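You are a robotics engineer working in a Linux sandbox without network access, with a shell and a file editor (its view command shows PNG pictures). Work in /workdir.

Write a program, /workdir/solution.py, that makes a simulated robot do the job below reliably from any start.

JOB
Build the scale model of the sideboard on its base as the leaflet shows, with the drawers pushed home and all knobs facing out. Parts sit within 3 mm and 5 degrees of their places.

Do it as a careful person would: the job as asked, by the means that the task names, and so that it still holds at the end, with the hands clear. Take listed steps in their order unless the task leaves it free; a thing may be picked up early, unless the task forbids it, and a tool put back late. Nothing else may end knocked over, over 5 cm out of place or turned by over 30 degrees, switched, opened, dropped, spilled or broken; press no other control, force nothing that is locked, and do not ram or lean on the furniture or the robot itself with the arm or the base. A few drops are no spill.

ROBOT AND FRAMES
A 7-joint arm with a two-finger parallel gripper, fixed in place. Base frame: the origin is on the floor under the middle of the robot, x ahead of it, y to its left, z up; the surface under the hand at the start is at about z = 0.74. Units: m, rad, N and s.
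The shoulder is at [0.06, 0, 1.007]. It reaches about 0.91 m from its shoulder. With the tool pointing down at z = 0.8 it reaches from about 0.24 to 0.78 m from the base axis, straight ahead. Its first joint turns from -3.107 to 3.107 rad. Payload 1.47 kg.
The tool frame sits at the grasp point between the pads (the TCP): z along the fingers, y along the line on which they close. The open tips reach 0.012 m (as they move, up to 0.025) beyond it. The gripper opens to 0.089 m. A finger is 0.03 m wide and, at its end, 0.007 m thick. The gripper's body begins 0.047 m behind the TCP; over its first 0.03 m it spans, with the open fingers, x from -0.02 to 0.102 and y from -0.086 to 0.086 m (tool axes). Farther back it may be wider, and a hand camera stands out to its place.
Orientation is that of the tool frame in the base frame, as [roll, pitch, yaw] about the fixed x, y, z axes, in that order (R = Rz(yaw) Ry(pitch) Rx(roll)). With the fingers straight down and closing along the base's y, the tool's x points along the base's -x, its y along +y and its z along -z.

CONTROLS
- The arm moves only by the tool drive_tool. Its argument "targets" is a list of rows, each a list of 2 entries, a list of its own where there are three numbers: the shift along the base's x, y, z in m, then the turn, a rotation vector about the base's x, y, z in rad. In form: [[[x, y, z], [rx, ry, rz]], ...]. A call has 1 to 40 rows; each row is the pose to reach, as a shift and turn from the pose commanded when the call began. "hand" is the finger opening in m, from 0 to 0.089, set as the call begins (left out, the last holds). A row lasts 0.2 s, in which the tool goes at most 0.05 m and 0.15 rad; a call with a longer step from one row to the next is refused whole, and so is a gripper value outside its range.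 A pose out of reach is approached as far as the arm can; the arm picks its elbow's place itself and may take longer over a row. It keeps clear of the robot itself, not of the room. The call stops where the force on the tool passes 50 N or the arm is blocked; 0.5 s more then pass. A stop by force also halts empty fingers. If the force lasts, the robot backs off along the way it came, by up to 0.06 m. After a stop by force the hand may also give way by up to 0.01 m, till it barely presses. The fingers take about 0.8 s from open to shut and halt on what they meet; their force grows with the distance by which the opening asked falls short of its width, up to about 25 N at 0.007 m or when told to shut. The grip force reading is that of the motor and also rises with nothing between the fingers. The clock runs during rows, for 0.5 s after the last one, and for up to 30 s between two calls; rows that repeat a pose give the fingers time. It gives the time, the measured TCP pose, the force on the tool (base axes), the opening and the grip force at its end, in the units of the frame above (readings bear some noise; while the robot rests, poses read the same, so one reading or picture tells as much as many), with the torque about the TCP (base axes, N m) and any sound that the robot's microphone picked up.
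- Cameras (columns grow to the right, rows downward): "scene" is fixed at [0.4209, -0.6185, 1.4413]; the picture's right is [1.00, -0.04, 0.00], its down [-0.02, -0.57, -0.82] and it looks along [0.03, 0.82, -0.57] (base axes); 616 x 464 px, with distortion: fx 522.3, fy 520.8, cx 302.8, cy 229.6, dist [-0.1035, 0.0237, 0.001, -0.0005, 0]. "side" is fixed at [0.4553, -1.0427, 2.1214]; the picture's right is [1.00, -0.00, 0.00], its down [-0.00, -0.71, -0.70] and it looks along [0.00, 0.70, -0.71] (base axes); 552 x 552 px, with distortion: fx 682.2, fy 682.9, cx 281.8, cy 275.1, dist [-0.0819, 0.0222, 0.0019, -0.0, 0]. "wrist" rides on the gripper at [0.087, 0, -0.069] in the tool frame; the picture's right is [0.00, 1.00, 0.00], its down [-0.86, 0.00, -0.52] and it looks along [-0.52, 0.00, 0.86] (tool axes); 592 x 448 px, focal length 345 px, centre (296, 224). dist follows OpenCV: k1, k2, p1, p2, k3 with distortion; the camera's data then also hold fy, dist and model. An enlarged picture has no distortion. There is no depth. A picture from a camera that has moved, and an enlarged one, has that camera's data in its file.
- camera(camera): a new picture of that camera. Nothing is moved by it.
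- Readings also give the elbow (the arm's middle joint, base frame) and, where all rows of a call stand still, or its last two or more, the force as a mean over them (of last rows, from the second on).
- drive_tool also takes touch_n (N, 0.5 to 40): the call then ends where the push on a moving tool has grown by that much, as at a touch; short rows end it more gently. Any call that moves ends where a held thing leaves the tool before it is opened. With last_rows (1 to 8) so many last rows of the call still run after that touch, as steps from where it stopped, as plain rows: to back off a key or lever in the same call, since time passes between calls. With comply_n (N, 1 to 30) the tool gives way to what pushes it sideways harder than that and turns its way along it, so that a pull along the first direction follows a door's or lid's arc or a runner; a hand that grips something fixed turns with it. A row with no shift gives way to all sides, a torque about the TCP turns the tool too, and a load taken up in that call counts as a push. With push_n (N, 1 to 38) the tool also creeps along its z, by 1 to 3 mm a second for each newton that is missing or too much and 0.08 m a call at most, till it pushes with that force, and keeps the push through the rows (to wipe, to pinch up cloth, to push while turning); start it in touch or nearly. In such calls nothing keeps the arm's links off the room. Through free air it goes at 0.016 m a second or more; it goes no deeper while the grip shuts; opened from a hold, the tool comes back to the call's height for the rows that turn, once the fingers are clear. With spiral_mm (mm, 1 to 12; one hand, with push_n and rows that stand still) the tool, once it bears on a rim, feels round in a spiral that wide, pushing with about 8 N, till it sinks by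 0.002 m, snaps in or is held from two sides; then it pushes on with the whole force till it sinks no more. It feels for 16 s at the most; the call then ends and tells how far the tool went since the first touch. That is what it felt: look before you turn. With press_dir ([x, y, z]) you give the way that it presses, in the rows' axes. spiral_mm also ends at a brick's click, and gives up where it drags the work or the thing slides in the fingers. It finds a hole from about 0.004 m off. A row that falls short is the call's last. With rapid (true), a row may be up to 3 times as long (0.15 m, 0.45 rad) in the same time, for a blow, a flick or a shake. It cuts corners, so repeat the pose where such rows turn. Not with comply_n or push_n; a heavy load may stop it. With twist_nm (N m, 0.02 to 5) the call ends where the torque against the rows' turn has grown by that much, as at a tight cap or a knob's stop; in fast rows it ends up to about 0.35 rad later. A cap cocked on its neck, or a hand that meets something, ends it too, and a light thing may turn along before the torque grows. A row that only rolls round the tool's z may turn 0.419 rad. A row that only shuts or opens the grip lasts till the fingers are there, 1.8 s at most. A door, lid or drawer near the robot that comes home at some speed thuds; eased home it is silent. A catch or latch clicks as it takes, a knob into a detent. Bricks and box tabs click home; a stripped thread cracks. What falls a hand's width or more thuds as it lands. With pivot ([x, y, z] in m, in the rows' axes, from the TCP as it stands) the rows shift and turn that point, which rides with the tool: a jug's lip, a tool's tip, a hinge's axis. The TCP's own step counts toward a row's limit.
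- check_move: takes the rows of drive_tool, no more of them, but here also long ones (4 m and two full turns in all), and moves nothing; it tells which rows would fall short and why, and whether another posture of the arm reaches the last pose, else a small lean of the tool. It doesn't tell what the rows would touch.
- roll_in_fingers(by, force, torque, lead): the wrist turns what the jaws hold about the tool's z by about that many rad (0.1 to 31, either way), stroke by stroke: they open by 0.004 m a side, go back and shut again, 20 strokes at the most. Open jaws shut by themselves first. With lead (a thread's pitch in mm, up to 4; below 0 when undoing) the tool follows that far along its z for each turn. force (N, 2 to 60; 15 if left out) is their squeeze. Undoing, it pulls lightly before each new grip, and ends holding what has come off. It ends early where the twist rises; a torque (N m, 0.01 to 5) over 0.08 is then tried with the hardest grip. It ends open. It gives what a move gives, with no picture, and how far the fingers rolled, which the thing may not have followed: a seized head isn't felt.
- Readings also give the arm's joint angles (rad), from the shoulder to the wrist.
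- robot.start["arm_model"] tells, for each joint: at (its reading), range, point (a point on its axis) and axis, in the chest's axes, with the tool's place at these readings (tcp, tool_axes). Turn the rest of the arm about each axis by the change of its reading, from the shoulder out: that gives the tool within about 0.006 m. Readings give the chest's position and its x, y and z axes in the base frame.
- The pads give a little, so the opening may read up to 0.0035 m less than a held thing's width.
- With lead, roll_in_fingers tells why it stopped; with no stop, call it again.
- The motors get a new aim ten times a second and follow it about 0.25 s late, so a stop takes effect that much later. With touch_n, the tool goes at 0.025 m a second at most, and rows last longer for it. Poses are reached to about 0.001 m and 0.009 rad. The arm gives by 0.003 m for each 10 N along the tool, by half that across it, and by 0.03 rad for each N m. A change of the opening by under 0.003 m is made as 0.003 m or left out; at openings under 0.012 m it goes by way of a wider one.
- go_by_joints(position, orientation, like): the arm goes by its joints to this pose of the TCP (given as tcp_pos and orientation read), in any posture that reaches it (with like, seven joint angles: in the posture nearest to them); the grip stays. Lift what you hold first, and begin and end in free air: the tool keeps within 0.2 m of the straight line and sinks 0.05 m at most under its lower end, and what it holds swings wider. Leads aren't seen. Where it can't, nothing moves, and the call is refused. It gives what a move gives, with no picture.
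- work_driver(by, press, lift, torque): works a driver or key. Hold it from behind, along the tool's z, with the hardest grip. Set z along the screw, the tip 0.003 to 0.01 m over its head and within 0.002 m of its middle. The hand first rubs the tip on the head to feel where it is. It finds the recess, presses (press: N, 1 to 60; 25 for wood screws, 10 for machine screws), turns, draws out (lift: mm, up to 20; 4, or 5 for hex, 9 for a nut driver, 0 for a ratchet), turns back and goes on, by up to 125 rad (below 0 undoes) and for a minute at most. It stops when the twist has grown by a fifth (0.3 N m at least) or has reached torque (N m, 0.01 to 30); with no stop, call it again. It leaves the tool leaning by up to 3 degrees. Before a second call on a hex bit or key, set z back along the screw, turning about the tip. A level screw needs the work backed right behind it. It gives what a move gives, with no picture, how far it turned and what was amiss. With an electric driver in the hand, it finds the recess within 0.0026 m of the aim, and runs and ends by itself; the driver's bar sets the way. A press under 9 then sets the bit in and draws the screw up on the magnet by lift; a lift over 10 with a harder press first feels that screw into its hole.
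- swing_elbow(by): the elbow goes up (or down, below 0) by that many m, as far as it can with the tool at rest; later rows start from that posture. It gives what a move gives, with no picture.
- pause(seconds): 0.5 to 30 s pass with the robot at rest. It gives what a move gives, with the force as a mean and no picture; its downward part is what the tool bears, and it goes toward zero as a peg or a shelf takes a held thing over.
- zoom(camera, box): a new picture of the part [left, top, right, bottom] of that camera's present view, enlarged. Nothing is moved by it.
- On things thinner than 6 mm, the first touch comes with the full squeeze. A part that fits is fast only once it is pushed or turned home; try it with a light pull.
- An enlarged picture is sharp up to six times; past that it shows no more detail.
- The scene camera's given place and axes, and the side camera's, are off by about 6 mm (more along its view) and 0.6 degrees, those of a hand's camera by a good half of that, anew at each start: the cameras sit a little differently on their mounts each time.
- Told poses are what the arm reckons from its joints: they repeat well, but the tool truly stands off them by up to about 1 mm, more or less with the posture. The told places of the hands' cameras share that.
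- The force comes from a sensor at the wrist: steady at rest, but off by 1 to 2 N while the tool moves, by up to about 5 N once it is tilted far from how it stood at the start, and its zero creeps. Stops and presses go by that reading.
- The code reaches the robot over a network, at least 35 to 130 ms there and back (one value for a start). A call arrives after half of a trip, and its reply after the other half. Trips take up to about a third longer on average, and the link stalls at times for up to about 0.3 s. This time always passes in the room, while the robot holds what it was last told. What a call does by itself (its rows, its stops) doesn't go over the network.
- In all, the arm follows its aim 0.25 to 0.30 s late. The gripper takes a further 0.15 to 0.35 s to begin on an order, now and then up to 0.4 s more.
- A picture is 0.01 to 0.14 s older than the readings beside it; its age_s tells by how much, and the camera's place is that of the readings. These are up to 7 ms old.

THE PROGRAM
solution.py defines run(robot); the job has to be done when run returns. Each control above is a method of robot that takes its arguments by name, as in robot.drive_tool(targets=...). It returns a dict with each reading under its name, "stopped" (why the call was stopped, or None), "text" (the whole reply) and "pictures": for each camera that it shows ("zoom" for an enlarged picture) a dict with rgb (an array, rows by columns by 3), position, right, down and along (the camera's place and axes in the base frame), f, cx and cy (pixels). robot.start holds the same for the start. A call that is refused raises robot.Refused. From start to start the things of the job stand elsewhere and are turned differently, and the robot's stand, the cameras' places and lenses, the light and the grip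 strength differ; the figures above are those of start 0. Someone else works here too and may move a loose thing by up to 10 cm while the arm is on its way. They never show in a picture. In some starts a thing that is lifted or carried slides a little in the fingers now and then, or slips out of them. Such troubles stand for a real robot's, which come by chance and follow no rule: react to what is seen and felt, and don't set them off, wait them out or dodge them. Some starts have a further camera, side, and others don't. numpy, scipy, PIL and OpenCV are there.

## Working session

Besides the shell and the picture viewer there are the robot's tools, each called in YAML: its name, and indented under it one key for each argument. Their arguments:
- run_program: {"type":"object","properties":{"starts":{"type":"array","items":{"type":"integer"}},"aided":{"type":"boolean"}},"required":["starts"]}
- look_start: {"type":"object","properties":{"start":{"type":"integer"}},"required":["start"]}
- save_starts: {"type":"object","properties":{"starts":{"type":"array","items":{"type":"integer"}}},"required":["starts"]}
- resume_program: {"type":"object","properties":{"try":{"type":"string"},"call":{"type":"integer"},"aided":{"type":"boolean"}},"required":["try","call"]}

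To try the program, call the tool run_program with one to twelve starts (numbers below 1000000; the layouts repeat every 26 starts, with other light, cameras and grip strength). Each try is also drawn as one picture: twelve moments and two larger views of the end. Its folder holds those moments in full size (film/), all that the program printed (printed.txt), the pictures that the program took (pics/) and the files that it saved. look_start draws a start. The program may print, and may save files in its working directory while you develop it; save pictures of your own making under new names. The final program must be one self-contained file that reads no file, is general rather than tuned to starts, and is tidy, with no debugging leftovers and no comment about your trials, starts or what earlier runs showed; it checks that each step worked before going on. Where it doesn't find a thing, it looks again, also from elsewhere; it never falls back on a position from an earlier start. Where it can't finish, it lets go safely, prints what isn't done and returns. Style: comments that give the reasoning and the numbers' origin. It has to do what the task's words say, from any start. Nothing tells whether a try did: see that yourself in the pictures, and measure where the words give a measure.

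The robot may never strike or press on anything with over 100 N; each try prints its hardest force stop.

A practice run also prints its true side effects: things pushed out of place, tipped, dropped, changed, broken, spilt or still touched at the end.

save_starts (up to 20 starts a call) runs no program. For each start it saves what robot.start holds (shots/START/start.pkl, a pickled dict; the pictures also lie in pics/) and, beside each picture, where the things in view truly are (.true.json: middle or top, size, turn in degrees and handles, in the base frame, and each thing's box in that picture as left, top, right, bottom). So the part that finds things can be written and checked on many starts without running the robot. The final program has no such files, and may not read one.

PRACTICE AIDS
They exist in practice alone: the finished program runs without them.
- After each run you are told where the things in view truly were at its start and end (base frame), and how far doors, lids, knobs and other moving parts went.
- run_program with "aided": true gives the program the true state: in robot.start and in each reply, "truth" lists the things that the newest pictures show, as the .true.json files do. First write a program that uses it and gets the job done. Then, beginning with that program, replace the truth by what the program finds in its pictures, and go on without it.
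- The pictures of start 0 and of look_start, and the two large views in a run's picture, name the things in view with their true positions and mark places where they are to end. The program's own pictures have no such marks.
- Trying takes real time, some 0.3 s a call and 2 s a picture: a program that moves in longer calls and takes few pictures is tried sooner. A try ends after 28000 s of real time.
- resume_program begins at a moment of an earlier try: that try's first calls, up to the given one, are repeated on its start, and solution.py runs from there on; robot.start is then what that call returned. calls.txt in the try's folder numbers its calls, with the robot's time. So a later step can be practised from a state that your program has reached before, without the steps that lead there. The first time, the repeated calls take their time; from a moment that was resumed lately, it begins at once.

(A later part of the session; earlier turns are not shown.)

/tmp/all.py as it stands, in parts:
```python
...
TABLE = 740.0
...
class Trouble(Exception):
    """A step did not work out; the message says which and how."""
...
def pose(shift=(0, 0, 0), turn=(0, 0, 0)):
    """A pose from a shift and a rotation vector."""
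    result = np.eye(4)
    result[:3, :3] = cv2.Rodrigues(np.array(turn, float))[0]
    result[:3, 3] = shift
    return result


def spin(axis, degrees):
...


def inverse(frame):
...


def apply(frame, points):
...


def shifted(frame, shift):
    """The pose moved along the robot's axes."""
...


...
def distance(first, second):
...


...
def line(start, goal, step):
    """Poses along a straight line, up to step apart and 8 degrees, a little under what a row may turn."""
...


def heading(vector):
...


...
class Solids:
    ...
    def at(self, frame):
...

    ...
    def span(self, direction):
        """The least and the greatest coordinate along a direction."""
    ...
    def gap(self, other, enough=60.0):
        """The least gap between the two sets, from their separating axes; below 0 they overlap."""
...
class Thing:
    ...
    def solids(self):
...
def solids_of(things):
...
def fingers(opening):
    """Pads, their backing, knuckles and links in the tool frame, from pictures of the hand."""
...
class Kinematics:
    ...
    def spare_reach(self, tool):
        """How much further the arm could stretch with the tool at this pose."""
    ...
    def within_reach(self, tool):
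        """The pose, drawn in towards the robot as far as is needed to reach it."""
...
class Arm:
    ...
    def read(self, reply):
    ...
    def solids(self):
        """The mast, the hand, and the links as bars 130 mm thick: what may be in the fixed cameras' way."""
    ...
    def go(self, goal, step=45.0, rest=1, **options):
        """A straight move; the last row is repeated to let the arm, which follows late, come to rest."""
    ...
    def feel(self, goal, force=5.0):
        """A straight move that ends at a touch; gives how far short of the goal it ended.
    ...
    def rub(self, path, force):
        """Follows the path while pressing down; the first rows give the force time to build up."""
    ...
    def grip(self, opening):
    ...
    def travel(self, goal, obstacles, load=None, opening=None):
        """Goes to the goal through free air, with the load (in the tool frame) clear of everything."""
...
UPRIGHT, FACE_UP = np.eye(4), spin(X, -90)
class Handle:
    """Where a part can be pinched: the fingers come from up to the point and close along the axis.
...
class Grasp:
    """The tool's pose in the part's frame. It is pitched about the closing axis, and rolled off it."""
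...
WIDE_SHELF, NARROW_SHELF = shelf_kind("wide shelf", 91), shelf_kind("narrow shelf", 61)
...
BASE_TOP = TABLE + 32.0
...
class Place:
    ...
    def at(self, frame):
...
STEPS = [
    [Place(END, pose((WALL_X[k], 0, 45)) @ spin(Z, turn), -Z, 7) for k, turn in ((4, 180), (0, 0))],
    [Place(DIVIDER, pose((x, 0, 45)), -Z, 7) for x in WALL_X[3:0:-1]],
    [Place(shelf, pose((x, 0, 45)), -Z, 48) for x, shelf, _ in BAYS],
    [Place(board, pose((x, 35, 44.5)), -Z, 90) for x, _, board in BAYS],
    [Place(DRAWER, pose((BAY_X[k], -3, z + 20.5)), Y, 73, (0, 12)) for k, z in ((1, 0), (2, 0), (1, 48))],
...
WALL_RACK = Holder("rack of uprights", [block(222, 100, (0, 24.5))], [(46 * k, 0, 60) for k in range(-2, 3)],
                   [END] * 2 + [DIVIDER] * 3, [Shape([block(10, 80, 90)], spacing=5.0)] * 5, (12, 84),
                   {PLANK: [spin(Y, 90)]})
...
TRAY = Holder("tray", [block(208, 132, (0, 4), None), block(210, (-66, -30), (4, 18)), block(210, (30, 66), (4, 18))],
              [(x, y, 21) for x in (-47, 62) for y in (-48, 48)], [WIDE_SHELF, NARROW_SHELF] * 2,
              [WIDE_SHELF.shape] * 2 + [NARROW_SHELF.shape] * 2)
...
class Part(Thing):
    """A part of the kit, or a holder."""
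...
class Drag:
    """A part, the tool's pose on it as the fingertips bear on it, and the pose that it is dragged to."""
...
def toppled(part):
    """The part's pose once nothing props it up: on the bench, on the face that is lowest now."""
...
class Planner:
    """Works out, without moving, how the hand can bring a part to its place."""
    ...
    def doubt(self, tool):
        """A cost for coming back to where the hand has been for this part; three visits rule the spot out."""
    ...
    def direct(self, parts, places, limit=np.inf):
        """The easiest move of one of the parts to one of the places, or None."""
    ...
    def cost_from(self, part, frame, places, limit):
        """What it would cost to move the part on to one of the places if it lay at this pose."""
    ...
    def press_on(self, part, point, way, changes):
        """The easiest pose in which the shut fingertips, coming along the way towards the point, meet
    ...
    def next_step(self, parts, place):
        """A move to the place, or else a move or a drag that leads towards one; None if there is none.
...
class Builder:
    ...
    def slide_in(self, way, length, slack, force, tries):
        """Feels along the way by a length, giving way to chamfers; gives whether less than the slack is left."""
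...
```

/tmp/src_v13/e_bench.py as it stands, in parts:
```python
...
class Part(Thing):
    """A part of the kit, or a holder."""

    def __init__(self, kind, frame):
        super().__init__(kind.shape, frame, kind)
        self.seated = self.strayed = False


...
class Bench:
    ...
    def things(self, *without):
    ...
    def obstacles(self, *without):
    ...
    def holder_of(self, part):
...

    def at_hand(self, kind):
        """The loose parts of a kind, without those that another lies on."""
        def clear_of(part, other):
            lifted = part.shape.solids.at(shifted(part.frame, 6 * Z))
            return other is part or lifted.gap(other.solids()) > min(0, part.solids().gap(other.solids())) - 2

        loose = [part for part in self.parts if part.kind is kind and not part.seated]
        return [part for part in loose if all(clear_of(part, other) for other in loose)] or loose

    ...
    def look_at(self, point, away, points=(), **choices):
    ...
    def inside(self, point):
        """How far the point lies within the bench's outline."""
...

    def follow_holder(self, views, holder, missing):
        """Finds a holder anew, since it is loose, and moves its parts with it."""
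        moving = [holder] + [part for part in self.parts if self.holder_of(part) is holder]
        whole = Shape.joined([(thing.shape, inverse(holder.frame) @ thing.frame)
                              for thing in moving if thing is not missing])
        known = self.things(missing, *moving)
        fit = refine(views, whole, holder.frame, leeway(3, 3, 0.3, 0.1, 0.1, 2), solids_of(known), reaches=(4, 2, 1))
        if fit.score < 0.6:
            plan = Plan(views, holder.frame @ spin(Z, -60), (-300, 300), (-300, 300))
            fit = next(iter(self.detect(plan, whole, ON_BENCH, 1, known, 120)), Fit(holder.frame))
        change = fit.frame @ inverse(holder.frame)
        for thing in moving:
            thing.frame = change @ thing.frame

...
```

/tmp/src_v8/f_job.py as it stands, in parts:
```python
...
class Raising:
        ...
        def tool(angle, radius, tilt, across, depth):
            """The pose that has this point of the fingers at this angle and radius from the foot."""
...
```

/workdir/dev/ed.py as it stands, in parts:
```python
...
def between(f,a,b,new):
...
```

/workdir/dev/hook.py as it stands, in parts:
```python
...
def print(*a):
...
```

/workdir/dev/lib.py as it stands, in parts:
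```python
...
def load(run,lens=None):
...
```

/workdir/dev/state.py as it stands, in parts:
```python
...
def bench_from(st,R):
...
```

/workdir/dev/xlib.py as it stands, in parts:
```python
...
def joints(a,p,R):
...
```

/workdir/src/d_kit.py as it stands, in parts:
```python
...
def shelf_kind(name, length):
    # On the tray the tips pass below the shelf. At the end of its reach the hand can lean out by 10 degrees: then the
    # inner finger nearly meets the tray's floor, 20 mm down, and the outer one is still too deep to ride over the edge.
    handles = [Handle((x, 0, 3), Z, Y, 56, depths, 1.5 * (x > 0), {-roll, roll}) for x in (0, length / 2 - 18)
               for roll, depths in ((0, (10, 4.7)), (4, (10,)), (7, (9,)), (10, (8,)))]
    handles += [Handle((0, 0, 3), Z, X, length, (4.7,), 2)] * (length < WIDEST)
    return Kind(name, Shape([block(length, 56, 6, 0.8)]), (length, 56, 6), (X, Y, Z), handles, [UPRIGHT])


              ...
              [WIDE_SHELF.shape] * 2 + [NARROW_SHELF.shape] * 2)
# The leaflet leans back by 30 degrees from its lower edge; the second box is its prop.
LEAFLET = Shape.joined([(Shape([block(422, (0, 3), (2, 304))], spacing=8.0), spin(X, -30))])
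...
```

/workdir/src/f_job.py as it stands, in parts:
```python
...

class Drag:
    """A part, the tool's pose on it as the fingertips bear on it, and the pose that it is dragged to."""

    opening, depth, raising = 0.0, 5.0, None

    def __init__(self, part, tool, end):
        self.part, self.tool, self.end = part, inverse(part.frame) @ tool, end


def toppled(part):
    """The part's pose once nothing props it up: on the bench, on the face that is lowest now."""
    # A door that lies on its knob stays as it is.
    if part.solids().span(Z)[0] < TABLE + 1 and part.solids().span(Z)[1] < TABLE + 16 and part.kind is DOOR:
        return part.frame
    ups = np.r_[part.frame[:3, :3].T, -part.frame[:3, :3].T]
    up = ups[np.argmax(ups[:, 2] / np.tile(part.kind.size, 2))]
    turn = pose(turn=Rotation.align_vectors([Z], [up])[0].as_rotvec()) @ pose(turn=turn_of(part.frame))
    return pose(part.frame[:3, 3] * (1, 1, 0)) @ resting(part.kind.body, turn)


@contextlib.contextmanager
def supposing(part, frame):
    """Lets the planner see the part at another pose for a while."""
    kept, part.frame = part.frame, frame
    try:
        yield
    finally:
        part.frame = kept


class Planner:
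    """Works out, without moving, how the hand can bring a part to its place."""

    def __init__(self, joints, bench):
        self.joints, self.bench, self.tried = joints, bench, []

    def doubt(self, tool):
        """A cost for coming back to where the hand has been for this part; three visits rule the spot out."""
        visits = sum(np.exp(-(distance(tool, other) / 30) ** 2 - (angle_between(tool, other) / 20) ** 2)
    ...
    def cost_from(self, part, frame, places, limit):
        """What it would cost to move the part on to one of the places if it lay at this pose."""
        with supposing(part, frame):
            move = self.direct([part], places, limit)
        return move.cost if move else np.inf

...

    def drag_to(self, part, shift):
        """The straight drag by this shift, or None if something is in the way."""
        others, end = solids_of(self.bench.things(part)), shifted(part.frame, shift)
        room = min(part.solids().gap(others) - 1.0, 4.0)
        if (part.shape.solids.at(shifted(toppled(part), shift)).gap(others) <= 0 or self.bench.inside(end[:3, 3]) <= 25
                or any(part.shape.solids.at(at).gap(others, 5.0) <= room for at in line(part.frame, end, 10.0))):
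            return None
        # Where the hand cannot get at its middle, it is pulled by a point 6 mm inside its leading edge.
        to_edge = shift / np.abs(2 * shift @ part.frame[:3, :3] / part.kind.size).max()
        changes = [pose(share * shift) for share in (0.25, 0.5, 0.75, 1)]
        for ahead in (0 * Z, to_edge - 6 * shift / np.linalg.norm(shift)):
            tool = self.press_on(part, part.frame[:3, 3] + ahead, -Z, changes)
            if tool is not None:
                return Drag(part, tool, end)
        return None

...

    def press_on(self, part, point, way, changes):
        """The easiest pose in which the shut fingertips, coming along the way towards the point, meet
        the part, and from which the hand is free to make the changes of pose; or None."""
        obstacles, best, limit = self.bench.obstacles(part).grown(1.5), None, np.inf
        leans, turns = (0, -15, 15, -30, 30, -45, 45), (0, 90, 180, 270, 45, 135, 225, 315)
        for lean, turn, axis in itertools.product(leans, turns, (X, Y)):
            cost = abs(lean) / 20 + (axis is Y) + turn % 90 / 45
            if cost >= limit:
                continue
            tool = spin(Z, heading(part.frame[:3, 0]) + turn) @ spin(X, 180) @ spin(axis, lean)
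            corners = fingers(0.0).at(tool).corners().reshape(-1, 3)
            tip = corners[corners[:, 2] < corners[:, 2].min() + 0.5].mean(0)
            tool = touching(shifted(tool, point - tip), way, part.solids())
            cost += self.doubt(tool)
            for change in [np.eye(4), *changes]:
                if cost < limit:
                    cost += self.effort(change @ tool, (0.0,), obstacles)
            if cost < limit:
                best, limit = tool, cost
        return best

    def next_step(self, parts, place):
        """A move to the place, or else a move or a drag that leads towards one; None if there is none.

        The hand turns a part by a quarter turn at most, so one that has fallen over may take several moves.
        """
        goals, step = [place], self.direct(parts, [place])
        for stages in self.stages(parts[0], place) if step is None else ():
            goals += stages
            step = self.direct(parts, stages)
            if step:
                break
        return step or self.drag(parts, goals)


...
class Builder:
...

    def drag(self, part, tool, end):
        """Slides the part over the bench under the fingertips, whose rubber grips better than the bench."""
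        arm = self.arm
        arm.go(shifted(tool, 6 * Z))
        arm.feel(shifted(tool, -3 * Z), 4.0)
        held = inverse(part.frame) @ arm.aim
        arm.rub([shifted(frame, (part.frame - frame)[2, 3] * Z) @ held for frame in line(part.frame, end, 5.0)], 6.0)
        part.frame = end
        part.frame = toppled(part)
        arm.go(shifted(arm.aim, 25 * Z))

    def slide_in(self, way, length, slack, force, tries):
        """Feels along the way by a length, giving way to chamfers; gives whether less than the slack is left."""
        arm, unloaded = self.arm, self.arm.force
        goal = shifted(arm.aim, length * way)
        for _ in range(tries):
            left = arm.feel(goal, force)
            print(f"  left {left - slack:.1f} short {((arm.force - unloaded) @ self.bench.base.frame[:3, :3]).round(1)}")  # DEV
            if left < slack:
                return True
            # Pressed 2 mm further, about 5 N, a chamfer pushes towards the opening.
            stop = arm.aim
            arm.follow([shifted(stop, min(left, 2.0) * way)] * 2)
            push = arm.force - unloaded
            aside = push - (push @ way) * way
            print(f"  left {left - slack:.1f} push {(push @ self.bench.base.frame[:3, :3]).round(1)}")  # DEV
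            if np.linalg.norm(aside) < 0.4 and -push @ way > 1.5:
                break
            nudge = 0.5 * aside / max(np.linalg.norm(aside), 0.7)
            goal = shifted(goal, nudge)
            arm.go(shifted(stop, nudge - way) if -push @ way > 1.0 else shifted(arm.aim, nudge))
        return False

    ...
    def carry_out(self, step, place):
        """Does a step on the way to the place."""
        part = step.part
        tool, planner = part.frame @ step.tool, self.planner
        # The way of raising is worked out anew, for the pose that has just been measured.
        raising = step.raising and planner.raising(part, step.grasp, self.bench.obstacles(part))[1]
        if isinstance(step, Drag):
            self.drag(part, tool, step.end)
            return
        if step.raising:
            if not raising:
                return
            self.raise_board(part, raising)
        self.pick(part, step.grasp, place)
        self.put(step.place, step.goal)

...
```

```bash
cd /workdir && cat > dev/t_shelf3.py <<'EOF'
from dev.t_plan2 import *
import sys
from scipy.optimize import minimize
R=pickle.load(open('runs/054_start17/rec.pkl','rb'))
# layout: far wide shelf x,y,turn; base x,y,turn; rack of uprights x,y,turn
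FAR=[(17,243,753,-26,414,343,-45,54,511,-56),(19,247,791,-72,414,414,-45,40,560,-45),(20,325,728,-74,485,343,-45,142,494,-55),(21,345,670,-20,555,272,-45,187,458,-43),(22,248,760,-45,449,379,-45,70,530,-45),(23,257,786,-51,449,449,-45,102,580,-39),(24,664,565,-90,535,150,-90,404,496,-95),(10,181,777,-41,414,414,-45,65,545,-61),(15,215,727,-38,414,343,-45,39,509,-59),(1,216,781,-39,414,414,-45,50,550,-41),(25,212,718,-33,414,343,-45,76,481,-28),(3,642,288,-113,486,-100,-90,367,222,-88)]
def world(c,left):
    n,x,y,a,bx,by,ba,rx,ry,ra=c
    b=bench_from(R['states'][6],R)
    ch=pose((bx,by,BASE_TOP))@spin(Z,ba)@inverse(b.base.frame)
    b.parts=[p for p in b.parts if p.seated]
    for t in b.fixtures+b.parts: t.frame=ch@t.frame
    fr=pose((x,y,761))@spin(Z,a)
    tray=Part(TRAY,shifted(fr@pose((47,-48,0)),-21*Z))
    b.holders=[tray,Part(WALL_RACK,pose((rx,ry,TABLE))@spin(Z,ra))]
    for kind,xx,yy in left: b.parts.append(Part(kind,tray.frame@pose((xx,yy,21))))
    return b,tray
def settle(kind,x,y,yaw,left):
    L=kind.size[0]
    pts=np.array([(u,v,-3) for u in np.linspace(-L/2,L/2,47) for v in np.linspace(-28,28,57)])
    def H(p):
        h=np.zeros(len(p)); X_,Y_=p[:,0],p[:,1]
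        h[(abs(X_)<104)&(abs(Y_)<66)]=4; h[(abs(X_)<105)&(abs(Y_)<66)&(abs(Y_)>30)]=18
        for k,xx,yy in left: h[(abs(X_-xx)<k.size[0]/2)&(abs(Y_-yy)<28)]=24
        return h
    def fr(t): return pose((x,y,0),np.r_[t,0])@spin(Z,yaw)
    def z(t):
        p=apply(fr(t),pts); return (H(p)-p[:,2]).max()
    t=np.zeros(2); best=z(t); step=0.02
    while step>0.002:
        c=[t+step*np.array([np.cos(a),np.sin(a)]) for a in np.radians(np.arange(0,360,15))]
        v=[z(q) for q in c]; k=np.argmin(v)
        if v[k]<best-1e-3 and np.linalg.norm(c[k])<0.6: t,best=c[k],v[k]
        else: step/=2
    return shifted(fr(t),best*Z)
def follow(b,part,tray):
    pl=Planner(b.arm.joints,b); out=[]; t0=time.process_time()
    place=[q for q in (p.at(b.base.frame) for p in STEPS[2] if p.kind is part.kind)][1]
    pulled=False
    for it in range(8):
        s=pl.next_step([part],place)
        if hasattr(pl,'pull') and not pulled and not (isinstance(s,Move) and s.cost<PLAIN):
            pull=pl.pull(part)
            if pull:
                pulled=True; out.append('PULL %.0f'%np.linalg.norm(pull.shift))
                for t in pull.load: t.frame=shifted(t.frame,pull.shift)
                continue
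        if s is None: out.append('NONE'); break
        if isinstance(s,Drag):
            out.append('drag %.0f z%.0f'%(distance(s.end,part.frame),s.end[2,3]-TABLE)); part.frame=s.end
            if not hasattr(pl,'climbs'): part.frame=toppled(part)
            continue
        g=s.grasp; out.append(f"{'place' if s.place is place else 'stage'} w{g.width:.0f} r{np.degrees(np.arcsin(abs(g.tool[2,1]))):.0f} p{np.degrees(np.arcsin(abs(g.tool[2,0]))):.0f} d{g.depth:.0f} c{s.cost:.1f}")
        if s.place is place: break
        part.frame=s.goal
    return ' | '.join(out)+' (%.0fs)'%(time.process_time()-t0)
W,N=WIDE_SHELF,NARROW_SHELF
ORDER=[(W,-47,-48),(W,-47,48),(N,62,-48),(N,62,48)]
def one(seed):
    rng=np.random.default_rng(seed); c=FAR[seed%len(FAR)]
    k=rng.choice([0,1,1,1,2,3,3]); kind,x,y=ORDER[k]; left=ORDER[k+1:]
    b,tray=world(c,left)
    x+=rng.normal(0,12); y+=rng.uniform(-60,35) if y>0 else rng.uniform(-35,30); yaw=rng.normal(0,6)
    local=settle(kind,x,y,yaw,left)
    part=Part(kind,tray.frame@local); b.parts.append(part); part.strayed=True
    if part.solids().gap(b.holders[1].solids())<0: return None
    return f"{seed} L{c[0]} {kind.name[0]} ({x:.0f},{y:.0f},{local[2,3]:.0f}) yaw {yaw:.0f} tilt {np.degrees(np.arcsin(-local[1,2])):.0f}: "+follow(b,part,tray)
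def plain(job):
    c,k=job; kind,x,y=ORDER[k]; b,tray=world(c,ORDER[k+1:]); part=Part(kind,tray.frame@pose((x,y,21))); b.parts.append(part)
    return f"L{c[0]} {kind.name[0]}: "+follow(b,part,tray)
if __name__=='__main__':
    with mp.Pool(2) as p:
        if sys.argv[1]=='plain':
            for o in p.imap(plain,[(c,k) for c in FAR for k in (1,3)],1): print(o)
        else:
            seeds=range(int(sys.argv[1]),int(sys.argv[2])) if sys.argv[1]!='s' else list(map(int,sys.argv[2:]))
            res=[o for o in p.imap(one,seeds,1) if o]
            for o in res:
                if 'NONE' in o or 'drag' in o or sys.argv[1]=='s': print(o)
            print(sum('NONE' in o for o in res),'of',len(res))
EOF
nproc; timeout 560 dev/py -m dev.t_shelf3 0 72
```

```text
2
6 L24 w (-26,23,18) yaw -1 tilt 24: NONE (2s)
16 L22 w (-39,-3,15) yaw 6 tilt -15: NONE (2s)
21 L1 w (-29,55,21) yaw 10 tilt -0: NONE (2s)
25 L19 w (-47,9,16) yaw -14 tilt 14: NONE (2s)
30 L24 w (-38,-77,16) yaw -1 tilt 27: drag 65 z16 | stage w56 r0 p30 d5 c6.4 | place w56 r0 p18 d10 c0.9 (4s)
35 L3 w (-38,-22,18) yaw 4 tilt -21: NONE (2s)
36 L17 w (-50,73,17) yaw -1 tilt -31: NONE (4s)
37 L19 w (-53,-5,15) yaw 4 tilt -16: NONE (2s)
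38 L20 w (-45,77,16) yaw 5 tilt -25: NONE (2s)
40 L22 w (-60,77,16) yaw 5 tilt -25: NONE (3s)
42 L24 w (-59,-27,20) yaw 6 tilt -24: NONE (2s)
43 L10 w (-39,-10,16) yaw -5 tilt -16: drag 120 z16 | stage w56 r0 p45 d5 c4.8 | place w56 r0 p0 d10 c0.0 (3s)
46 L25 w (-32,14,16) yaw 4 tilt 17: NONE (2s)
51 L21 w (-54,12,16) yaw 8 tilt 16: NONE (2s)
56 L15 w (-43,81,15) yaw 5 tilt -22: NONE (4s)
57 L1 w (-41,-28,21) yaw 8 tilt -22: NONE (2s)
58 L25 w (-46,11,16) yaw -8 tilt 15: NONE (2s)
60 L17 w (-51,-7,15) yaw -8 tilt -14: NONE (2s)
63 L21 w (-19,7,15) yaw -1 tilt 16: NONE (2s)
64 L22 w (-49,-6,15) yaw 4 tilt -16: drag 120 z15 | stage w56 r0 p45 d5 c6.6 | place w56 r0 p0 d10 c0.0 (2s)
69 L1 w (-43,-27,20) yaw -6 tilt -24: drag 120 z20 | stage w56 r0 p45 d5 c5.0 | place w56 r0 p0 d10 c0.2 (2s)
17 of 72
```

```bash
cd /workdir && cat dev/ed.py && grep -n "^def line" -A10 src/a_geom.py && grep -n "def gap" -A22 src/a_geom.py && grep -n "def travel" -A18 src/c_arm.py && sed -n 498,557p src/f_job.py && cat dev/exp4.py | head -60
```

```text
def sub(f,a,b,n=1):
    s=open(f).read(); assert s.count(a)>=1,(f,a); open(f,'w').write(s.replace(a,b,n))
def between(f,a,b,new):
    s=open(f).read(); i=s.index(a); j=s.index(b,i) if b else len(s); open(f,'w').write(s[:i]+new+s[j:])
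A,B,C,D,E_,F=['src/'+n+'.py' for n in ('a_geom','b_vision','c_arm','d_kit','e_bench','f_job')]
84:def line(start, goal, step):
85-    """Poses along a straight line, up to step apart and 8 degrees, a little under what a row may turn."""
86-    count = int(np.ceil(max(distance(goal, start) / step, angle_between(goal, start) / 8, 1)))
87-    return [blend(start, goal, k / count) for k in range(1, count + 1)]
88-
89-
90-def heading(vector):
91-    return np.degrees(np.arctan2(vector[1], vector[0]))
92-
93-
94-# ---------------------------------------------------------------------------- shapes
154:    def gap(self, other, enough=60.0):
155-        """The least gap between the two sets, from their separating axes; below 0 they overlap."""
156-        between = other.centres[None] - self.centres[:, None]
157-        radii = np.linalg.norm(self.halves, axis=1)[:, None] + np.linalg.norm(other.halves, axis=1)
158-        i, j = np.nonzero(np.linalg.norm(between, axis=2) - radii < enough)
159-        if not len(i):
160-            return enough
161-        mine, theirs = self.axes[i].transpose(0, 2, 1), other.axes[j].transpose(0, 2, 1)
162-        crossed = np.cross(mine[:, :, None], theirs[:, None]).reshape(-1, 9, 3)
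163-        length = np.linalg.norm(crossed, axis=2, keepdims=True)
164-        crossed = np.where(length > 1e-3, crossed / np.maximum(length, 1e-3), mine[:, :1])
165-        axes = np.concatenate([mine, theirs, crossed], axis=1)
166-        apart = (np.abs(axes @ between[i, j, :, None]) - np.abs(axes @ self.axes[i]) @ self.halves[i, :, None]
167-                 - np.abs(axes @ other.axes[j]) @ other.halves[j, :, None])
168-        return min(enough, apart.max(1).min())
169-
170-
171-class Shape:
172-    """A rigid thing made of boxes, with points spread along its outer edges.
173-
174-    Holes are sunk into it and marks are painted on it; both only add edges.
175-    """
176-
269:    def travel(self, goal, obstacles, load=None, opening=None):
270-        """Goes to the goal through free air, with the load (in the tool frame) clear of everything."""
271-        # The fingers may take 1.5 s to move, which is longer than a short way lasts.
272-        if opening is not None and opening < self.opening and fingers(self.opening).at(goal).gap(obstacles) < 10:
273-            self.grip(opening)
274-        body, options = hand(self.opening) + (load or Solids()), {}
275-        if opening is not None:
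276-            body, options = body + fingers(opening), {"hand": opening / 1000}
277-        # The elbow wanders, as the third joint shows, until the first joint is at its end.
278-        for wound_up in (load is None and abs(self.angles[2]) > 0.7, True):
279-            if wound_up:
280-                self.unfold()
281-            stopped = self.follow(self.free_route(goal, body, obstacles), **options)
282-            if stopped != OUT_OF_REACH:
283-                break
284-        if stopped:
285-            raise Trouble(f"the arm stopped on its way: {stopped}")
286-
287-    def view_poses(self, point, away, obstacles, rolls=(0, 45, -45, 90, -90, 135, -135), slants=(0, 15, 31, -15, -30)):
    def insert(self, place, short):
        """From 3 mm before the stroke, goes in till the part is so much short of home; gives whether it got there."""
        arm, length, unloaded = self.arm, 3 + place.stroke - short, self.arm.force
        if place.stroke > 40:
            # A part that lands on a corner turns in the fingers at about 3 N and drags the loose wall's top
            # aside; after 6 mm of that the shelf falls. So the first 3.5 mm are a gentle move of their own.
            if not self.slide_in(place.way, 6.5, 0.3, 2.5, 3) or (unloaded - arm.force) @ place.way > 1.3:
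                return False
            length -= 6.5
        # The walls would tip if a drawer were pushed far beyond home.
        beyond = 0.0 if short else 2.0 if place.lift.any() else 3.5
        return self.slide_in(place.way, length + beyond, place.slack + beyond, 5.0, 4)

    def put(self, place, goal):
        """Brings the held part along the place's way, by touch, and lets it go."""
        arm, part, obstacles = self.arm, self.part, self.bench.obstacles(self.part)

        def before(shift, gap):
            return shifted(shift @ goal @ inverse(self.held), place.lift - (place.stroke + gap) * place.way)

        def let_go_at():
            effort, short = self.planner.effort_at(place, goal @ inverse(self.held), self.grasp, obstacles)
            if effort == np.inf:
                raise Trouble(f"the {part.kind.name} has slid too far in the fingers")
            return short

        let_go_at()
        arm.travel(before(np.eye(4), 25), obstacles, part.shape.solids.at(self.held))
        start, short = before(self.look_in_hand(place), 4), let_go_at()
        # The clearances are 0.4 mm a side, so tries 0.7 mm apart cannot pass over the opening.
        across = [0.7 * axis for axis in goal[:3, :3].T if abs(axis @ place.way) < 0.5]
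        leading = goal[:3, :3].T @ place.way * part.kind.size / 2
        nearest_first = sorted(itertools.product(range(-3, 4), repeat=2), key=np.linalg.norm)
        for offset in np.dot([(0, 0), *nearest_first[:25]], across):
            for _ in range(3):
                if arm.go(start, rest=4):
                    raise Trouble(f"the {part.kind.name} touched something")
                start, short = before(self.look_in_hand(place), 4), let_go_at()
                if distance(start, arm.at) < 2.0 and angle_between(start, arm.at) < 0.4:
                    break
            # Any turn brings a new error with it. So what is left of one stays, and the leading face is aimed.
            miss = apply(start @ self.held, leading) - apply(arm.at @ self.held, leading)
            start = shifted(arm.aim, (arm.at - arm.aim)[:3, 3] + miss) if angle_between(start, arm.at) < 0.7 else start
            arm.go(shifted(start, place.way + offset))
            if self.insert(place, short):
                self.release(goal if place.cost else shifted(goal, -short * place.way))
                return
        raise Trouble(f"the {part.kind.name} does not go in")

    def release(self, frame):
        arm = self.arm
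        arm.grip(np.clip(arm.opening + 5, self.grasp.release, WIDEST))
        if self.grasp.width == WIDEST:
            # It stays wedged in the open fingers. Rolling the outer one down past the rack's rim gives 1 mm of play.
            tips, obstacles = fingers(WIDEST), self.bench.obstacles(self.part)
            side = max((-1, 1), key=lambda side: tips.at(shifted(rolled(arm.aim, side, 11), 4 * Z)).gap(obstacles))
            arm.follow([rolled(arm.aim, side, angle) for angle in (*range(12), 11)], touch_n=10.0)
        self.part.frame, self.part = frame, None
        arm.go(shifted(arm.aim, (self.grasp.depth + 6) * way_out(arm.aim)), 15.0)

# ---- dev: scoop experiment
def _exp(b):
    arm,bench,P=b.arm,b.bench,b.planner; far=Place(DOOR,pose((0,0,0)),-Z,10); ims=[]
    def say(*a): _print(*a); print('SAY',*a)
    def shot(p,txt=''):
        c=bench.cameras[-1]; im=cv2.resize(c.picture(c.whole.told,[p+(55,55,55),p-(55,55,40)],5)['rgb'],(260,260))
        im=np.vstack([im,cv2.resize(_R[0].camera(camera='wrist')['pictures']['wrist']['rgb'],(260,196))]); cv2.putText(im,txt,(3,14),0,0.5,(255,255,0),1); ims.append(im)
        cv2.imwrite('m.png',np.vstack([np.hstack(ims[i:i+6]+[0*im]*(6-len(ims[i:i+6]))) for i in range(0,len(ims),6)])[:,:,::-1])
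    part=[p for p in bench.parts if p.kind is WIDE_BOARD][0]
    obs=bench.obstacles(part)
    def options(g,lean,under):
        opts=[]
        for pl in P.ledges(part):
            for turn in part.kind.alike:
                F=shifted(pl.frame,5*pl.frame[:3,2])@turn
                if (F[:3,:3]@g.up)@pl.frame[:3,2]<0.9: continue
                r=Raising(F,g,lean,under)
                opts.append((max(P.effort(t,(25.,),obs) for t in r.corners),F,r))
        return min(opts,key=lambda o:o[0])
    g=min((g for g in part.kind.grasps if g.cost==0),key=lambda g:P.effort(part.frame@g.tool,(4,16),obs)+options(g,55,10)[0])
    b.come_over(Move(part,g,far,None,0)); b.pick(part,g,far)
    c,F,r=options(g,55,10)
    for lean,under in _WAYS:
        arm.travel(shifted(r.frame@inverse(b.held),30*Z),obs,part.shape.solids.at(b.held)); arm.go(shifted(arm.aim,-29.5*Z),8)
        # lower it flat while still pinched loosely
        arm.follow([t for leg in itertools.pairwise([arm.aim]+r.corners[-2::-1]) for t in line(*leg,5.)],hand=0.025); b.part=None; part.frame=F
        b.come_over(Move(part,g,far,None,0,r)); frame=part.frame
        up, normal = frame[:3, :3] @ g.up, frame[:3, 1] * np.sign(frame[2, 1])
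        axis, slope = np.cross(up, normal), np.degrees(np.arctan2(up[2], normal[2]))
        edge=apply(frame,g.point)-2*normal; swing=90-lean-slope; a=np.radians(swing); gap=under*np.tan(a)+4/np.cos(a)
        start=turned(shifted(frame@g.tool,(g.depth-under)*up+gap/2*normal),edge,axis,swing)
        raised=turned(frame,edge-g.lever*up,axis,swing); closed=shifted(g.tool,(g.depth-under)*g.up); end=raised@closed
        mid=frame[:3,3]+20*Z+20*up
        arm.travel(shifted(start,35*way_out(start)),bench.obstacles(),opening=gap+10); arm.feel(start); f0=arm.force
        arm.grip(0.); w=[round(arm.opening,1)]; f=(arm.force-f0).round(1); shot(mid,'lean %d under %d'%(lean,under))
        arm.go(blend(start,end,0.5),5); w.append(round(arm.opening,1))
        arm.go(end,5); arm.go(shifted(end,15*Z)); w.append(round(arm.opening,1)); shot(mid)
        b.part,b.grasp,b.held=part,g,inverse(closed); part.frame=arm.at@b.held
        say('lean',lean,'under',under,'laid',apply(inverse(F),frame[:3,3]).round(),'gap %.1f'%gap,w,f)
        if not b.holding(): return
        views=[arm.look(part.solids().corners())]+bench.watch(part.solids().corners())
        fit=locate(views,part.shape,part.frame,leeway(16,0,16,0,15,0),leeway(1,1,1,1,1,1),obs,arm.at@pose(20*Z))
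        say('   held',_ps(inverse(part.frame)@fit.frame),round(fit.score,2),'up',g.up); b.held=inverse(arm.at)@fit.frame
Builder.build=_exp
```

```bash
cd /workdir && cat > /tmp/e.py <<'EOF'
from dev.ed import *
between(F,'class Drag:','def toppled','''class Drag:
    """A part, the tool's pose on it as the fingertips bear on it, and the pose in which it is to come to rest.

    It may lag behind the fingers, and then rests at the pose in short.
    """

    opening, depth, raising = 0.0, 5.0, None

    def __init__(self, part, tool, end, short):
        self.part, self.tool, self.end, self.short = part, inverse(part.frame) @ tool, end, short


class Pull:
    """The tray, the grasp on its rail, and the shift that brings its shelves within reach."""

    def __init__(self, tray, grasp, shift):
        self.tray, self.grasp, self.shift = tray, grasp, shift


''')
between(F,'@contextlib.contextmanager','class Planner','''@contextlib.contextmanager
def supposing(frames):
    """Lets the planner see things at other poses for a while."""
    kept = {thing: thing.frame for thing in frames}
    try:
        for thing, frame in frames.items():
            thing.frame = frame
        yield
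    finally:
        for thing, frame in kept.items():
            thing.frame = frame


''')
sub(F,'with supposing(part, frame):','with supposing({part: frame}):')
between(F,'    def drag_to(self','    def press_on(','''    def inward(self, frame):
        """The level direction from this pose towards the robot."""
        return spin(Z, heading(self.joints.shoulder - frame[:3, 3]))[:3, 0]

    def pull(self, parts, places):
        """The best pull of the tray after which one of the parts on it can go to one of the places, or None."""
        bench, tray, best, limit = self.bench, self.bench.holder_of(parts[0]), None, 20.0
        if not tray or tray.kind is not TRAY:
            return None
        load, places = bench.load_of(tray), [place for place in places if place.holder is not tray]
        parts = [part for part in parts if part.solids().span(Z)[0] > TABLE + 2]
        # Nothing may end 50 mm from where it stood; 38 mm leaves room for a later knock.
        for length, turn in itertools.product((38, 25), (0, -30, 30)):
            shift = (tray.home - tray.frame)[:3, 3] + length * apply(spin(Z, turn), self.inward(tray.home))
            change = pose(shift * (1, 1, 0))

            def effort(grasp):
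                tool, openings = tray.frame @ grasp.tool, (grasp.width, grasp.opening)
                return (grasp.cost + self.doubt(tool) + self.effort(tool, openings, bench.obstacles())
                        + self.effort(change @ tool, openings, bench.obstacles(*load)))

            if solids_of(load).at(change).gap(solids_of(bench.things(*load))) > 5:
                grasp = min(RAIL_GRASPS, key=effort)
                cost = effort(grasp)
                with supposing({thing: change @ thing.frame for thing in load}):
                    move = self.direct(parts, places, limit - cost)
                if move:
                    best, limit = Pull(tray, grasp, change[:3, 3]), cost + move.cost
        return best

    def drag_to(self, part, end, *over):
        """The straight drag, over these things, to this pose of rest; or None if something is in the way."""
        others, shift = solids_of(self.bench.things(part, *over)), (end - part.frame)[:3, 3] * (1, 1, 0)
        room, path = min(part.solids().gap(others) - 1.0, 4.0), line(part.frame, shifted(part.frame, shift), 10.0)
        if (part.shape.solids.at(end).gap(others) <= 0 or self.bench.inside(end[:3, 3]) <= 25
                or any(part.shape.solids.at(at).gap(others, 5.0) <= room for at in path)):
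            return None
        # Where the hand cannot get at its middle, it is pulled by a point 7 mm inside its leading edge.
        # Pressing there also tips it up onto what it leans on. A long drag may fall 10 mm short.
        way = shift / np.linalg.norm(shift)
        ahead = way @ end[:3, :3]
        leading = apply(part.frame, ahead / np.abs(2 * ahead / part.kind.size).max() - 7 * ahead)
        changes = [pose(share * shift) for share in (0.25, 0.5, 0.75, 1)]
        for point in [leading] if over else [part.frame[:3, 3], leading]:
            tool = self.press_on(part, point, -Z, changes)
            if tool is not None:
                return Drag(part, tool, end, end if over else shifted(end, -10 * way))
        return None

    def drags(self, part, places):
        """The drags that are open to the part: along the bench, or to one of these places on a rail that bears it."""
        holder, flat, drags = self.bench.holder_of(part), toppled(part), []
        ways = [self.inward(part.frame)] + [(guide.frame @ spin(Z, angle))[:3, 0] for angle in range(0, 360, 45)
                                            for guide in filter(None, (self.bench.base, holder))]
        if holder and holder.kind is TRAY:
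            # On its way across, it would tip in between the rails and take the tray along.
            outward = holder.frame[:3, 1] * np.sign(apply(inverse(holder.frame), part.frame[:3, 3])[1])
            ways = [way for way in ways if way @ outward > -0.05]
            face, top = part.frame[:3, 2] * np.sign(part.frame[2, 2]), part.solids().span(Z)[1]
            for spot in {tuple(place.frame[:3, 3]) for place in places if place.holder is holder}:
                shift = (spot - part.frame[:3, 3]) * (1, 1, 0)
                if 3 < np.linalg.norm(shift) < 70 and face @ shift < 1 and top > spot[2] + 2:
                    drags.append(self.drag_to(part, shifted(flat, spot - flat[:3, 3]), holder))
        drags += [self.drag_to(part, shifted(flat, length * way))
                  for length, way in itertools.product((30, 45, 65, 90, 120, 160), ways)]
        return filter(None, drags)

    def drag(self, parts, places):
        """The best drag of one of the parts to where it can go straight to one of the places, or None.

        Failing that, it is the best one after which a second drag, towards the robot, gets it there.
        """
        drags, best, limit = [drag for part in parts for drag in self.drags(part, places)], None, 20.0
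        for further in (0, 65, 120):
            for drag in drags:
                part, last, cost = drag.part, drag, distance(drag.end, drag.part.frame) / 25
                if further and cost < limit:
                    with supposing({part: drag.short}):
                        last = self.drag_to(part, shifted(toppled(part), further * self.inward(part.frame)))
                if last and cost < limit:
                    cost += self.cost_from(part, last.short, places, limit - cost)
                    best, limit = (drag, cost) if cost < limit else (best, limit)
            if best:
                break
        return best

''')
sub(F,'''"""A move to the place, or else a move or a drag that leads towards one; None if there is none.''','''"""A move to the place, or else a move, a pull or a drag that leads towards one; None if there is none.''')
sub(F,'return step or self.drag(parts, goals)','return step or self.pull(parts, goals) or self.drag(parts, goals)')
between(F,'    def drag(self, part, tool, end):','    def slide_in(','''    def drag(self, part, tool, end):
        """Slides the part along under the fingertips, whose rubber grips better than what it lies on."""
        arm = self.arm
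        arm.go(shifted(tool, 6 * Z))
        # An edge that stands up gives way before it bears.
        arm.feel(shifted(tool, -12 * Z), 4.0)
        arm.rub(line(arm.aim, shifted(arm.aim, (end - part.frame)[:3, 3] * (1, 1, 0)), 5.0), 6.0)
        part.frame = end
        arm.go(shifted(arm.aim, 25 * Z))

    def pull(self, tray, grasp, shift):
        """Slides the tray by its rail, if it still stands as was planned for, and measures it afterwards."""
        arm, bench, planned = self.arm, self.bench, tray.frame
        bench.follow_holder([bench.look_at(planned[:3, 3], 300)], tray)
        if distance(tray.frame, planned) > 4:
            return
        tool = tray.frame @ grasp.tool
        self.planner.tried.append(tool)
        arm.travel(arm.joints.within_reach(shifted(tool, 45 * Z)), bench.obstacles(), opening=grasp.opening)
        if arm.go(shifted(tool, (grasp.depth + 5) * Z)) or arm.feel(tool) > 1.0:
            raise Trouble("the fingers met something on their way to the tray")
        arm.grip(grasp.squeeze)
        if abs(arm.opening - grasp.width) < 2.0:
            # It slides at about 2 N; 10 N means that it has run into something.
            arm.feel(shifted(tool, shift), 10.0)
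            for thing in bench.load_of(tray):
                thing.frame = shifted(thing.frame, (arm.aim - tool)[:3, 3])
        arm.grip(grasp.opening)
        arm.go(shifted(arm.aim, 25 * Z))
        bench.follow_holder([bench.look_at(tray.frame[:3, 3], 300)], tray)

''')
sub(F,'''                part = step.part
                self.planner.tried.append''','''                if isinstance(step, Pull):
                    self.pull(step.tray, step.grasp, step.shift)
                    continue
                part = step.part
                self.planner.tried.append''')
sub(E_,'''        self.seated = self.strayed = False
''','''        self.home, self.seated, self.strayed = frame, False, False
''')
sub(E_,'''    """A part of the kit, or a holder."""''','''    """A part of the kit, or a holder; home is the pose at which it was first found."""''')
sub(E_,'''    def at_hand(self, kind):''','''    def load_of(self, holder):
        """The holder and the parts that move with it."""
        return [holder] + [part for part in self.parts if self.holder_of(part) is holder]

    def at_hand(self, kind):''')
sub(E_,'def follow_holder(self, views, holder, missing):','def follow_holder(self, views, holder, missing=None):')
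sub(E_,'moving = [holder] + [part for part in self.parts if self.holder_of(part) is holder]','moving = self.load_of(holder)')
sub(D,'''# The leaflet leans back''','''RAIL_GRASPS = [Grasp(Handle((x, y, 18), Z, Y, 36, (10,)), UPRIGHT, 10, flip, pitch, 0)
               for x, y, flip, pitch in itertools.product((-20, -60, 62), (-48, 48), (-1, 1), (0, -18, 18))]
# The leaflet leans back''')
between(D,'    # On the tray the tips pass below the shelf.','    handles += [Handle((0, 0, 3), Z, X, length','''    # On the tray the tips pass below the shelf. At the end of its reach the hand may lean out by 4 degrees, the slope
    # of the shelf's diagonal between the pads; at more than that, the squeeze turns it out of the fingers.
    handles = [Handle((x, 0, 3), Z, Y, 56, depths, 1.5 * (x > 0), {-roll, roll}) for x in (0, length / 2 - 18)
               for roll, depths in ((0, (10, 4.7)), (4, (10,)))]
''')
s=open('dev/t_shelf3.py').read()
i=s.index("        if hasattr(pl,'pull')"); j=s.index("        if s is None")
s=s[:i]+"""        if isinstance(s,Pull):
            out.append('PULL %.0f'%np.linalg.norm(s.shift))
            for t in b.load_of(s.tray): t.frame=shifted(t.frame,s.shift)
            continue
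"""+s[j:]
s=s.replace("            if not hasattr(pl,'climbs'): part.frame=toppled(part)\n","")
open('dev/t_shelf3.py','w').write(s)
EOF
PYTHONPATH=. python3 /tmp/e.py && sed -n '/def look_at/,/def watch/p' src/e_bench.py && grep -n "Part(" src/e_bench.py && dev/py -m dev.t_shelf3 plain && timeout 400 dev/py -m dev.t_shelf3 0 72
```

```text
    def look_at(self, point, away, points=(), **choices):
        self.move_to_view(point, away, **choices)
        return self.arm.look(points)

    def watch(self, points, margin=15.0):
9:class Part(Thing):
214:            holders.append(Part(kind, found[0].frame))
225:            parts += [Part(kind, fit.frame) for fit in found]
252:        self.parts += [Part(kind, fits[k, kind].frame) for k, kind in enumerate(kinds)]
L17 w: drag 161 z3 | drag 120 z3 | place w56 r0 p0 d5 c1.5 (9s)
L17 n: stage w61 r0 p18 d5 c4.9 | place w56 r0 p0 d10 c0.0 (0s)
L19 w: place w56 r0 p30 d10 c2.5 (0s)
L19 n: place w56 r0 p8 d10 c0.4 (0s)
L20 w: place w56 r0 p18 d10 c1.3 (0s)
L20 n: place w56 r0 p0 d10 c0.0 (0s)
L21 w: place w56 r4 p0 d12 c1.0 (0s)
L21 n: place w56 r4 p8 d12 c1.9 (0s)
L22 w: stage w56 r0 p45 d10 c3.4 | place w56 r0 p0 d10 c0.0 (0s)
L22 n: place w56 r0 p18 d10 c0.9 (0s)
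L23 w: stage w56 r3 p45 d12 c5.0 | place w56 r0 p8 d10 c0.6 (0s)
L23 n: place w56 r0 p18 d10 c1.2 (0s)
L24 w: stage w56 r3 p45 d12 c5.5 | place w56 r0 p18 d10 c0.9 (0s)
L24 n: place w56 r0 p18 d10 c1.2 (0s)
L10 w: stage w56 r0 p45 d10 c3.5 | place w56 r0 p0 d10 c0.0 (0s)
L10 n: place w56 r0 p18 d10 c0.9 (0s)
L15 w: place w56 r0 p18 d10 c1.1 (0s)
L15 n: place w56 r0 p0 d10 c0.0 (0s)
L1 w: stage w56 r3 p45 d12 c5.1 | place w56 r0 p0 d10 c0.2 (0s)
L1 n: place w56 r0 p30 d5 c3.1 (0s)
L25 w: place w56 r0 p18 d10 c0.9 (0s)
L25 n: place w56 r0 p0 d10 c0.0 (0s)
L3 w: place w56 r0 p0 d10 c0.0 (0s)
L3 n: place w56 r0 p0 d10 c0.0 (0s)
6 L24 w (-26,23,18) yaw -1 tilt 24: NONE (2s)
9 L1 w (-44,45,21) yaw 4 tilt -0: NONE (4s)
16 L22 w (-39,-3,15) yaw 6 tilt -15: drag 46 z21 | place w56 r0 p0 d10 c0.0 (2s)
21 L1 w (-29,55,21) yaw 10 tilt -0: NONE (3s)
24 L17 w (-43,43,21) yaw -1 tilt -0: drag 161 z3 | drag 90 z3 | place w56 r0 p8 d5 c2.2 (8s)
25 L19 w (-47,9,16) yaw -14 tilt 14: drag 40 z21 | place w56 r0 p30 d10 c2.0 (2s)
30 L24 w (-38,-77,16) yaw -1 tilt 27: drag 66 z3 | stage w56 r0 p30 d5 c6.4 | place w56 r0 p18 d10 c0.9 (4s)
35 L3 w (-38,-22,18) yaw 4 tilt -21: drag 28 z21 | place w56 r0 p0 d10 c0.0 (2s)
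36 L17 w (-50,73,17) yaw -1 tilt -31: drag 161 z3 | drag 120 z3 | place w56 r0 p8 d5 c2.3 (11s)
37 L19 w (-53,-5,15) yaw 4 tilt -16: drag 43 z21 | place w56 r0 p18 d10 c0.9 (2s)
38 L20 w (-45,77,16) yaw 5 tilt -25: drag 29 z21 | place w56 r0 p18 d10 c1.6 (2s)
40 L22 w (-60,77,16) yaw 5 tilt -25: NONE (5s)
42 L24 w (-59,-27,20) yaw 6 tilt -24: NONE (2s)
43 L10 w (-39,-10,16) yaw -5 tilt -16: drag 39 z21 | place w56 r0 p0 d10 c0.0 (2s)
46 L25 w (-32,14,16) yaw 4 tilt 17: drag 37 z21 | place w56 r0 p18 d10 c1.3 (3s)
51 L21 w (-54,12,16) yaw 8 tilt 16: drag 37 z21 | place w56 r4 p0 d12 c1.0 (2s)
56 L15 w (-43,81,15) yaw 5 tilt -22: drag 34 z21 | place w56 r0 p18 d10 c1.6 (6s)
57 L1 w (-41,-28,21) yaw 8 tilt -22: drag 20 z21 | place w56 r0 p0 d10 c0.2 (2s)
58 L25 w (-46,11,16) yaw -8 tilt 15: drag 37 z21 | place w56 r0 p8 d10 c0.9 (3s)
60 L17 w (-51,-7,15) yaw -8 tilt -14: drag 42 z21 | place w56 r0 p0 d10 c0.0 (2s)
63 L21 w (-19,7,15) yaw -1 tilt 16: drag 50 z21 | place w56 r4 p0 d12 c1.0 (2s)
64 L22 w (-49,-6,15) yaw 4 tilt -16: drag 43 z21 | place w56 r0 p0 d10 c0.0 (3s)
69 L1 w (-43,-27,20) yaw -6 tilt -24: drag 22 z21 | place w56 r0 p0 d10 c0.2 (2s)
5 of 72
```

```bash
cd /workdir && cat > /tmp/dbg.py <<'EOF'
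from dev.t_shelf3 import *
for c in (FAR[0],FAR[9],FAR[4],FAR[5],FAR[6]):
    kind,x,y=ORDER[1]; b,tray=world(c,ORDER[2:]); part=Part(kind,tray.frame@pose((x,y,21))); b.parts.append(part)
    pl=Planner(b.arm.joints,b); load=b.load_of(tray)
    place=[q for q in (p.at(b.base.frame) for p in STEPS[2] if p.kind is part.kind)][1]
    print('L',c[0],len(load))
    for length,turn in itertools.product((0,25,38,44),(0,-30,30)):
        sh=length*apply(spin(Z,turn),pl.inward(tray.home)); ch=pose(sh)
        gaps=[round(solids_of(load).at(ch).gap(t.solids())) for t in b.fixtures+b.holders[1:]]
        with supposing({t:ch@t.frame for t in load}):
            m=pl.direct([part],[place])
            sp=max((b.arm.joints.spare_reach(part.frame@g.tool) for g in part.kind.grasps if g.cost<2))
        print('  ',length,turn,gaps,m and round(m.cost,1),round(sp))
EOF
cp /tmp/dbg.py dev/dbg.py; dev/py -m dev.dbg
```

```text
L 17 4
   0 0 [60, 60, 60] None -19
   0 -30 [60, 60, 60] None -19
   0 30 [60, 60, 60] None -19
   25 0 [48, 60, 60] 2.5 6
   25 -30 [59, 60, 60] 2.7 3
   25 30 [53, 60, 60] None 2
   38 0 [38, 60, 60] 1.6 19
   38 -30 [49, 60, 60] 1.9 14
   38 30 [43, 60, 60] 1.9 13
   44 0 [36, 60, 60] 1.2 25
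   44 -30 [49, 60, 60] 1.6 19
   44 30 [39, 58, 60] 1.5 17
L 1 4
   0 0 [54, 60, 60] None -23
   0 -30 [54, 60, 60] None -23
   0 30 [54, 60, 60] None -23
   25 0 [41, 60, 60] None 2
   25 -30 [53, 60, 60] None 0
   25 30 [32, 60, 60] None -2
   38 0 [34, 60, 60] 1.9 15
   38 -30 [53, 60, 60] 2.2 11
   38 30 [21, 60, 60] 2.3 9
   44 0 [31, 60, 60] 1.6 21
   44 -30 [53, 60, 60] 1.9 17
   44 30 [16, 60, 60] 2.0 14
L 22 4
   0 0 [60, 60, 60] None -3
   0 -30 [60, 60, 60] None -3
   0 30 [60, 60, 60] None -3
   25 0 [60, 60, 60] 1.7 21
   25 -30 [60, 60, 60] 1.9 19
   25 30 [56, 60, 60] 1.9 17
   38 0 [59, 60, 60] 0.9 34
   38 -30 [60, 60, 60] 1.1 31
   38 30 [45, 60, 60] 1.3 27
   44 0 [56, 60, 60] 0.9 40
   44 -30 [60, 60, 60] 0.9 37
   44 30 [39, 60, 60] 0.9 31
L 23 4
   0 0 [46, 60, 57] None -20
   0 -30 [46, 60, 57] None -20
   0 30 [46, 60, 57] None -20
   25 0 [31, 60, 35] 2.7 5
   25 -30 [43, 60, 32] 2.9 3
   25 30 [23, 57, 44] None 0
   38 0 [23, 60, 23] 2.0 18
   38 -30 [41, 60, 20] 2.1 14
   38 30 [11, 54, 39] 2.4 10
   44 0 [20, 60, 19] 1.9 24
   44 -30 [41, 60, 14] 2.0 20
   44 30 [7, 55, 36] 2.0 15
L 24 4
   0 0 [60, 60, 60] None -27
   0 -30 [60, 60, 60] None -27
   0 30 [60, 60, 60] None -27
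   25 0 [60, 60, 60] None -2
   25 -30 [60, 60, 60] None -4
   25 30 [57, 60, 60] None -7
   38 0 [55, 60, 59] 2.3 11
   38 -30 [60, 60, 49] 2.5 8
   38 30 [45, 60, 60] 2.8 3
   44 0 [51, 60, 55] 2.0 17
   44 -30 [60, 60, 44] 2.2 13
   44 30 [39, 60, 60] 2.5 8
```

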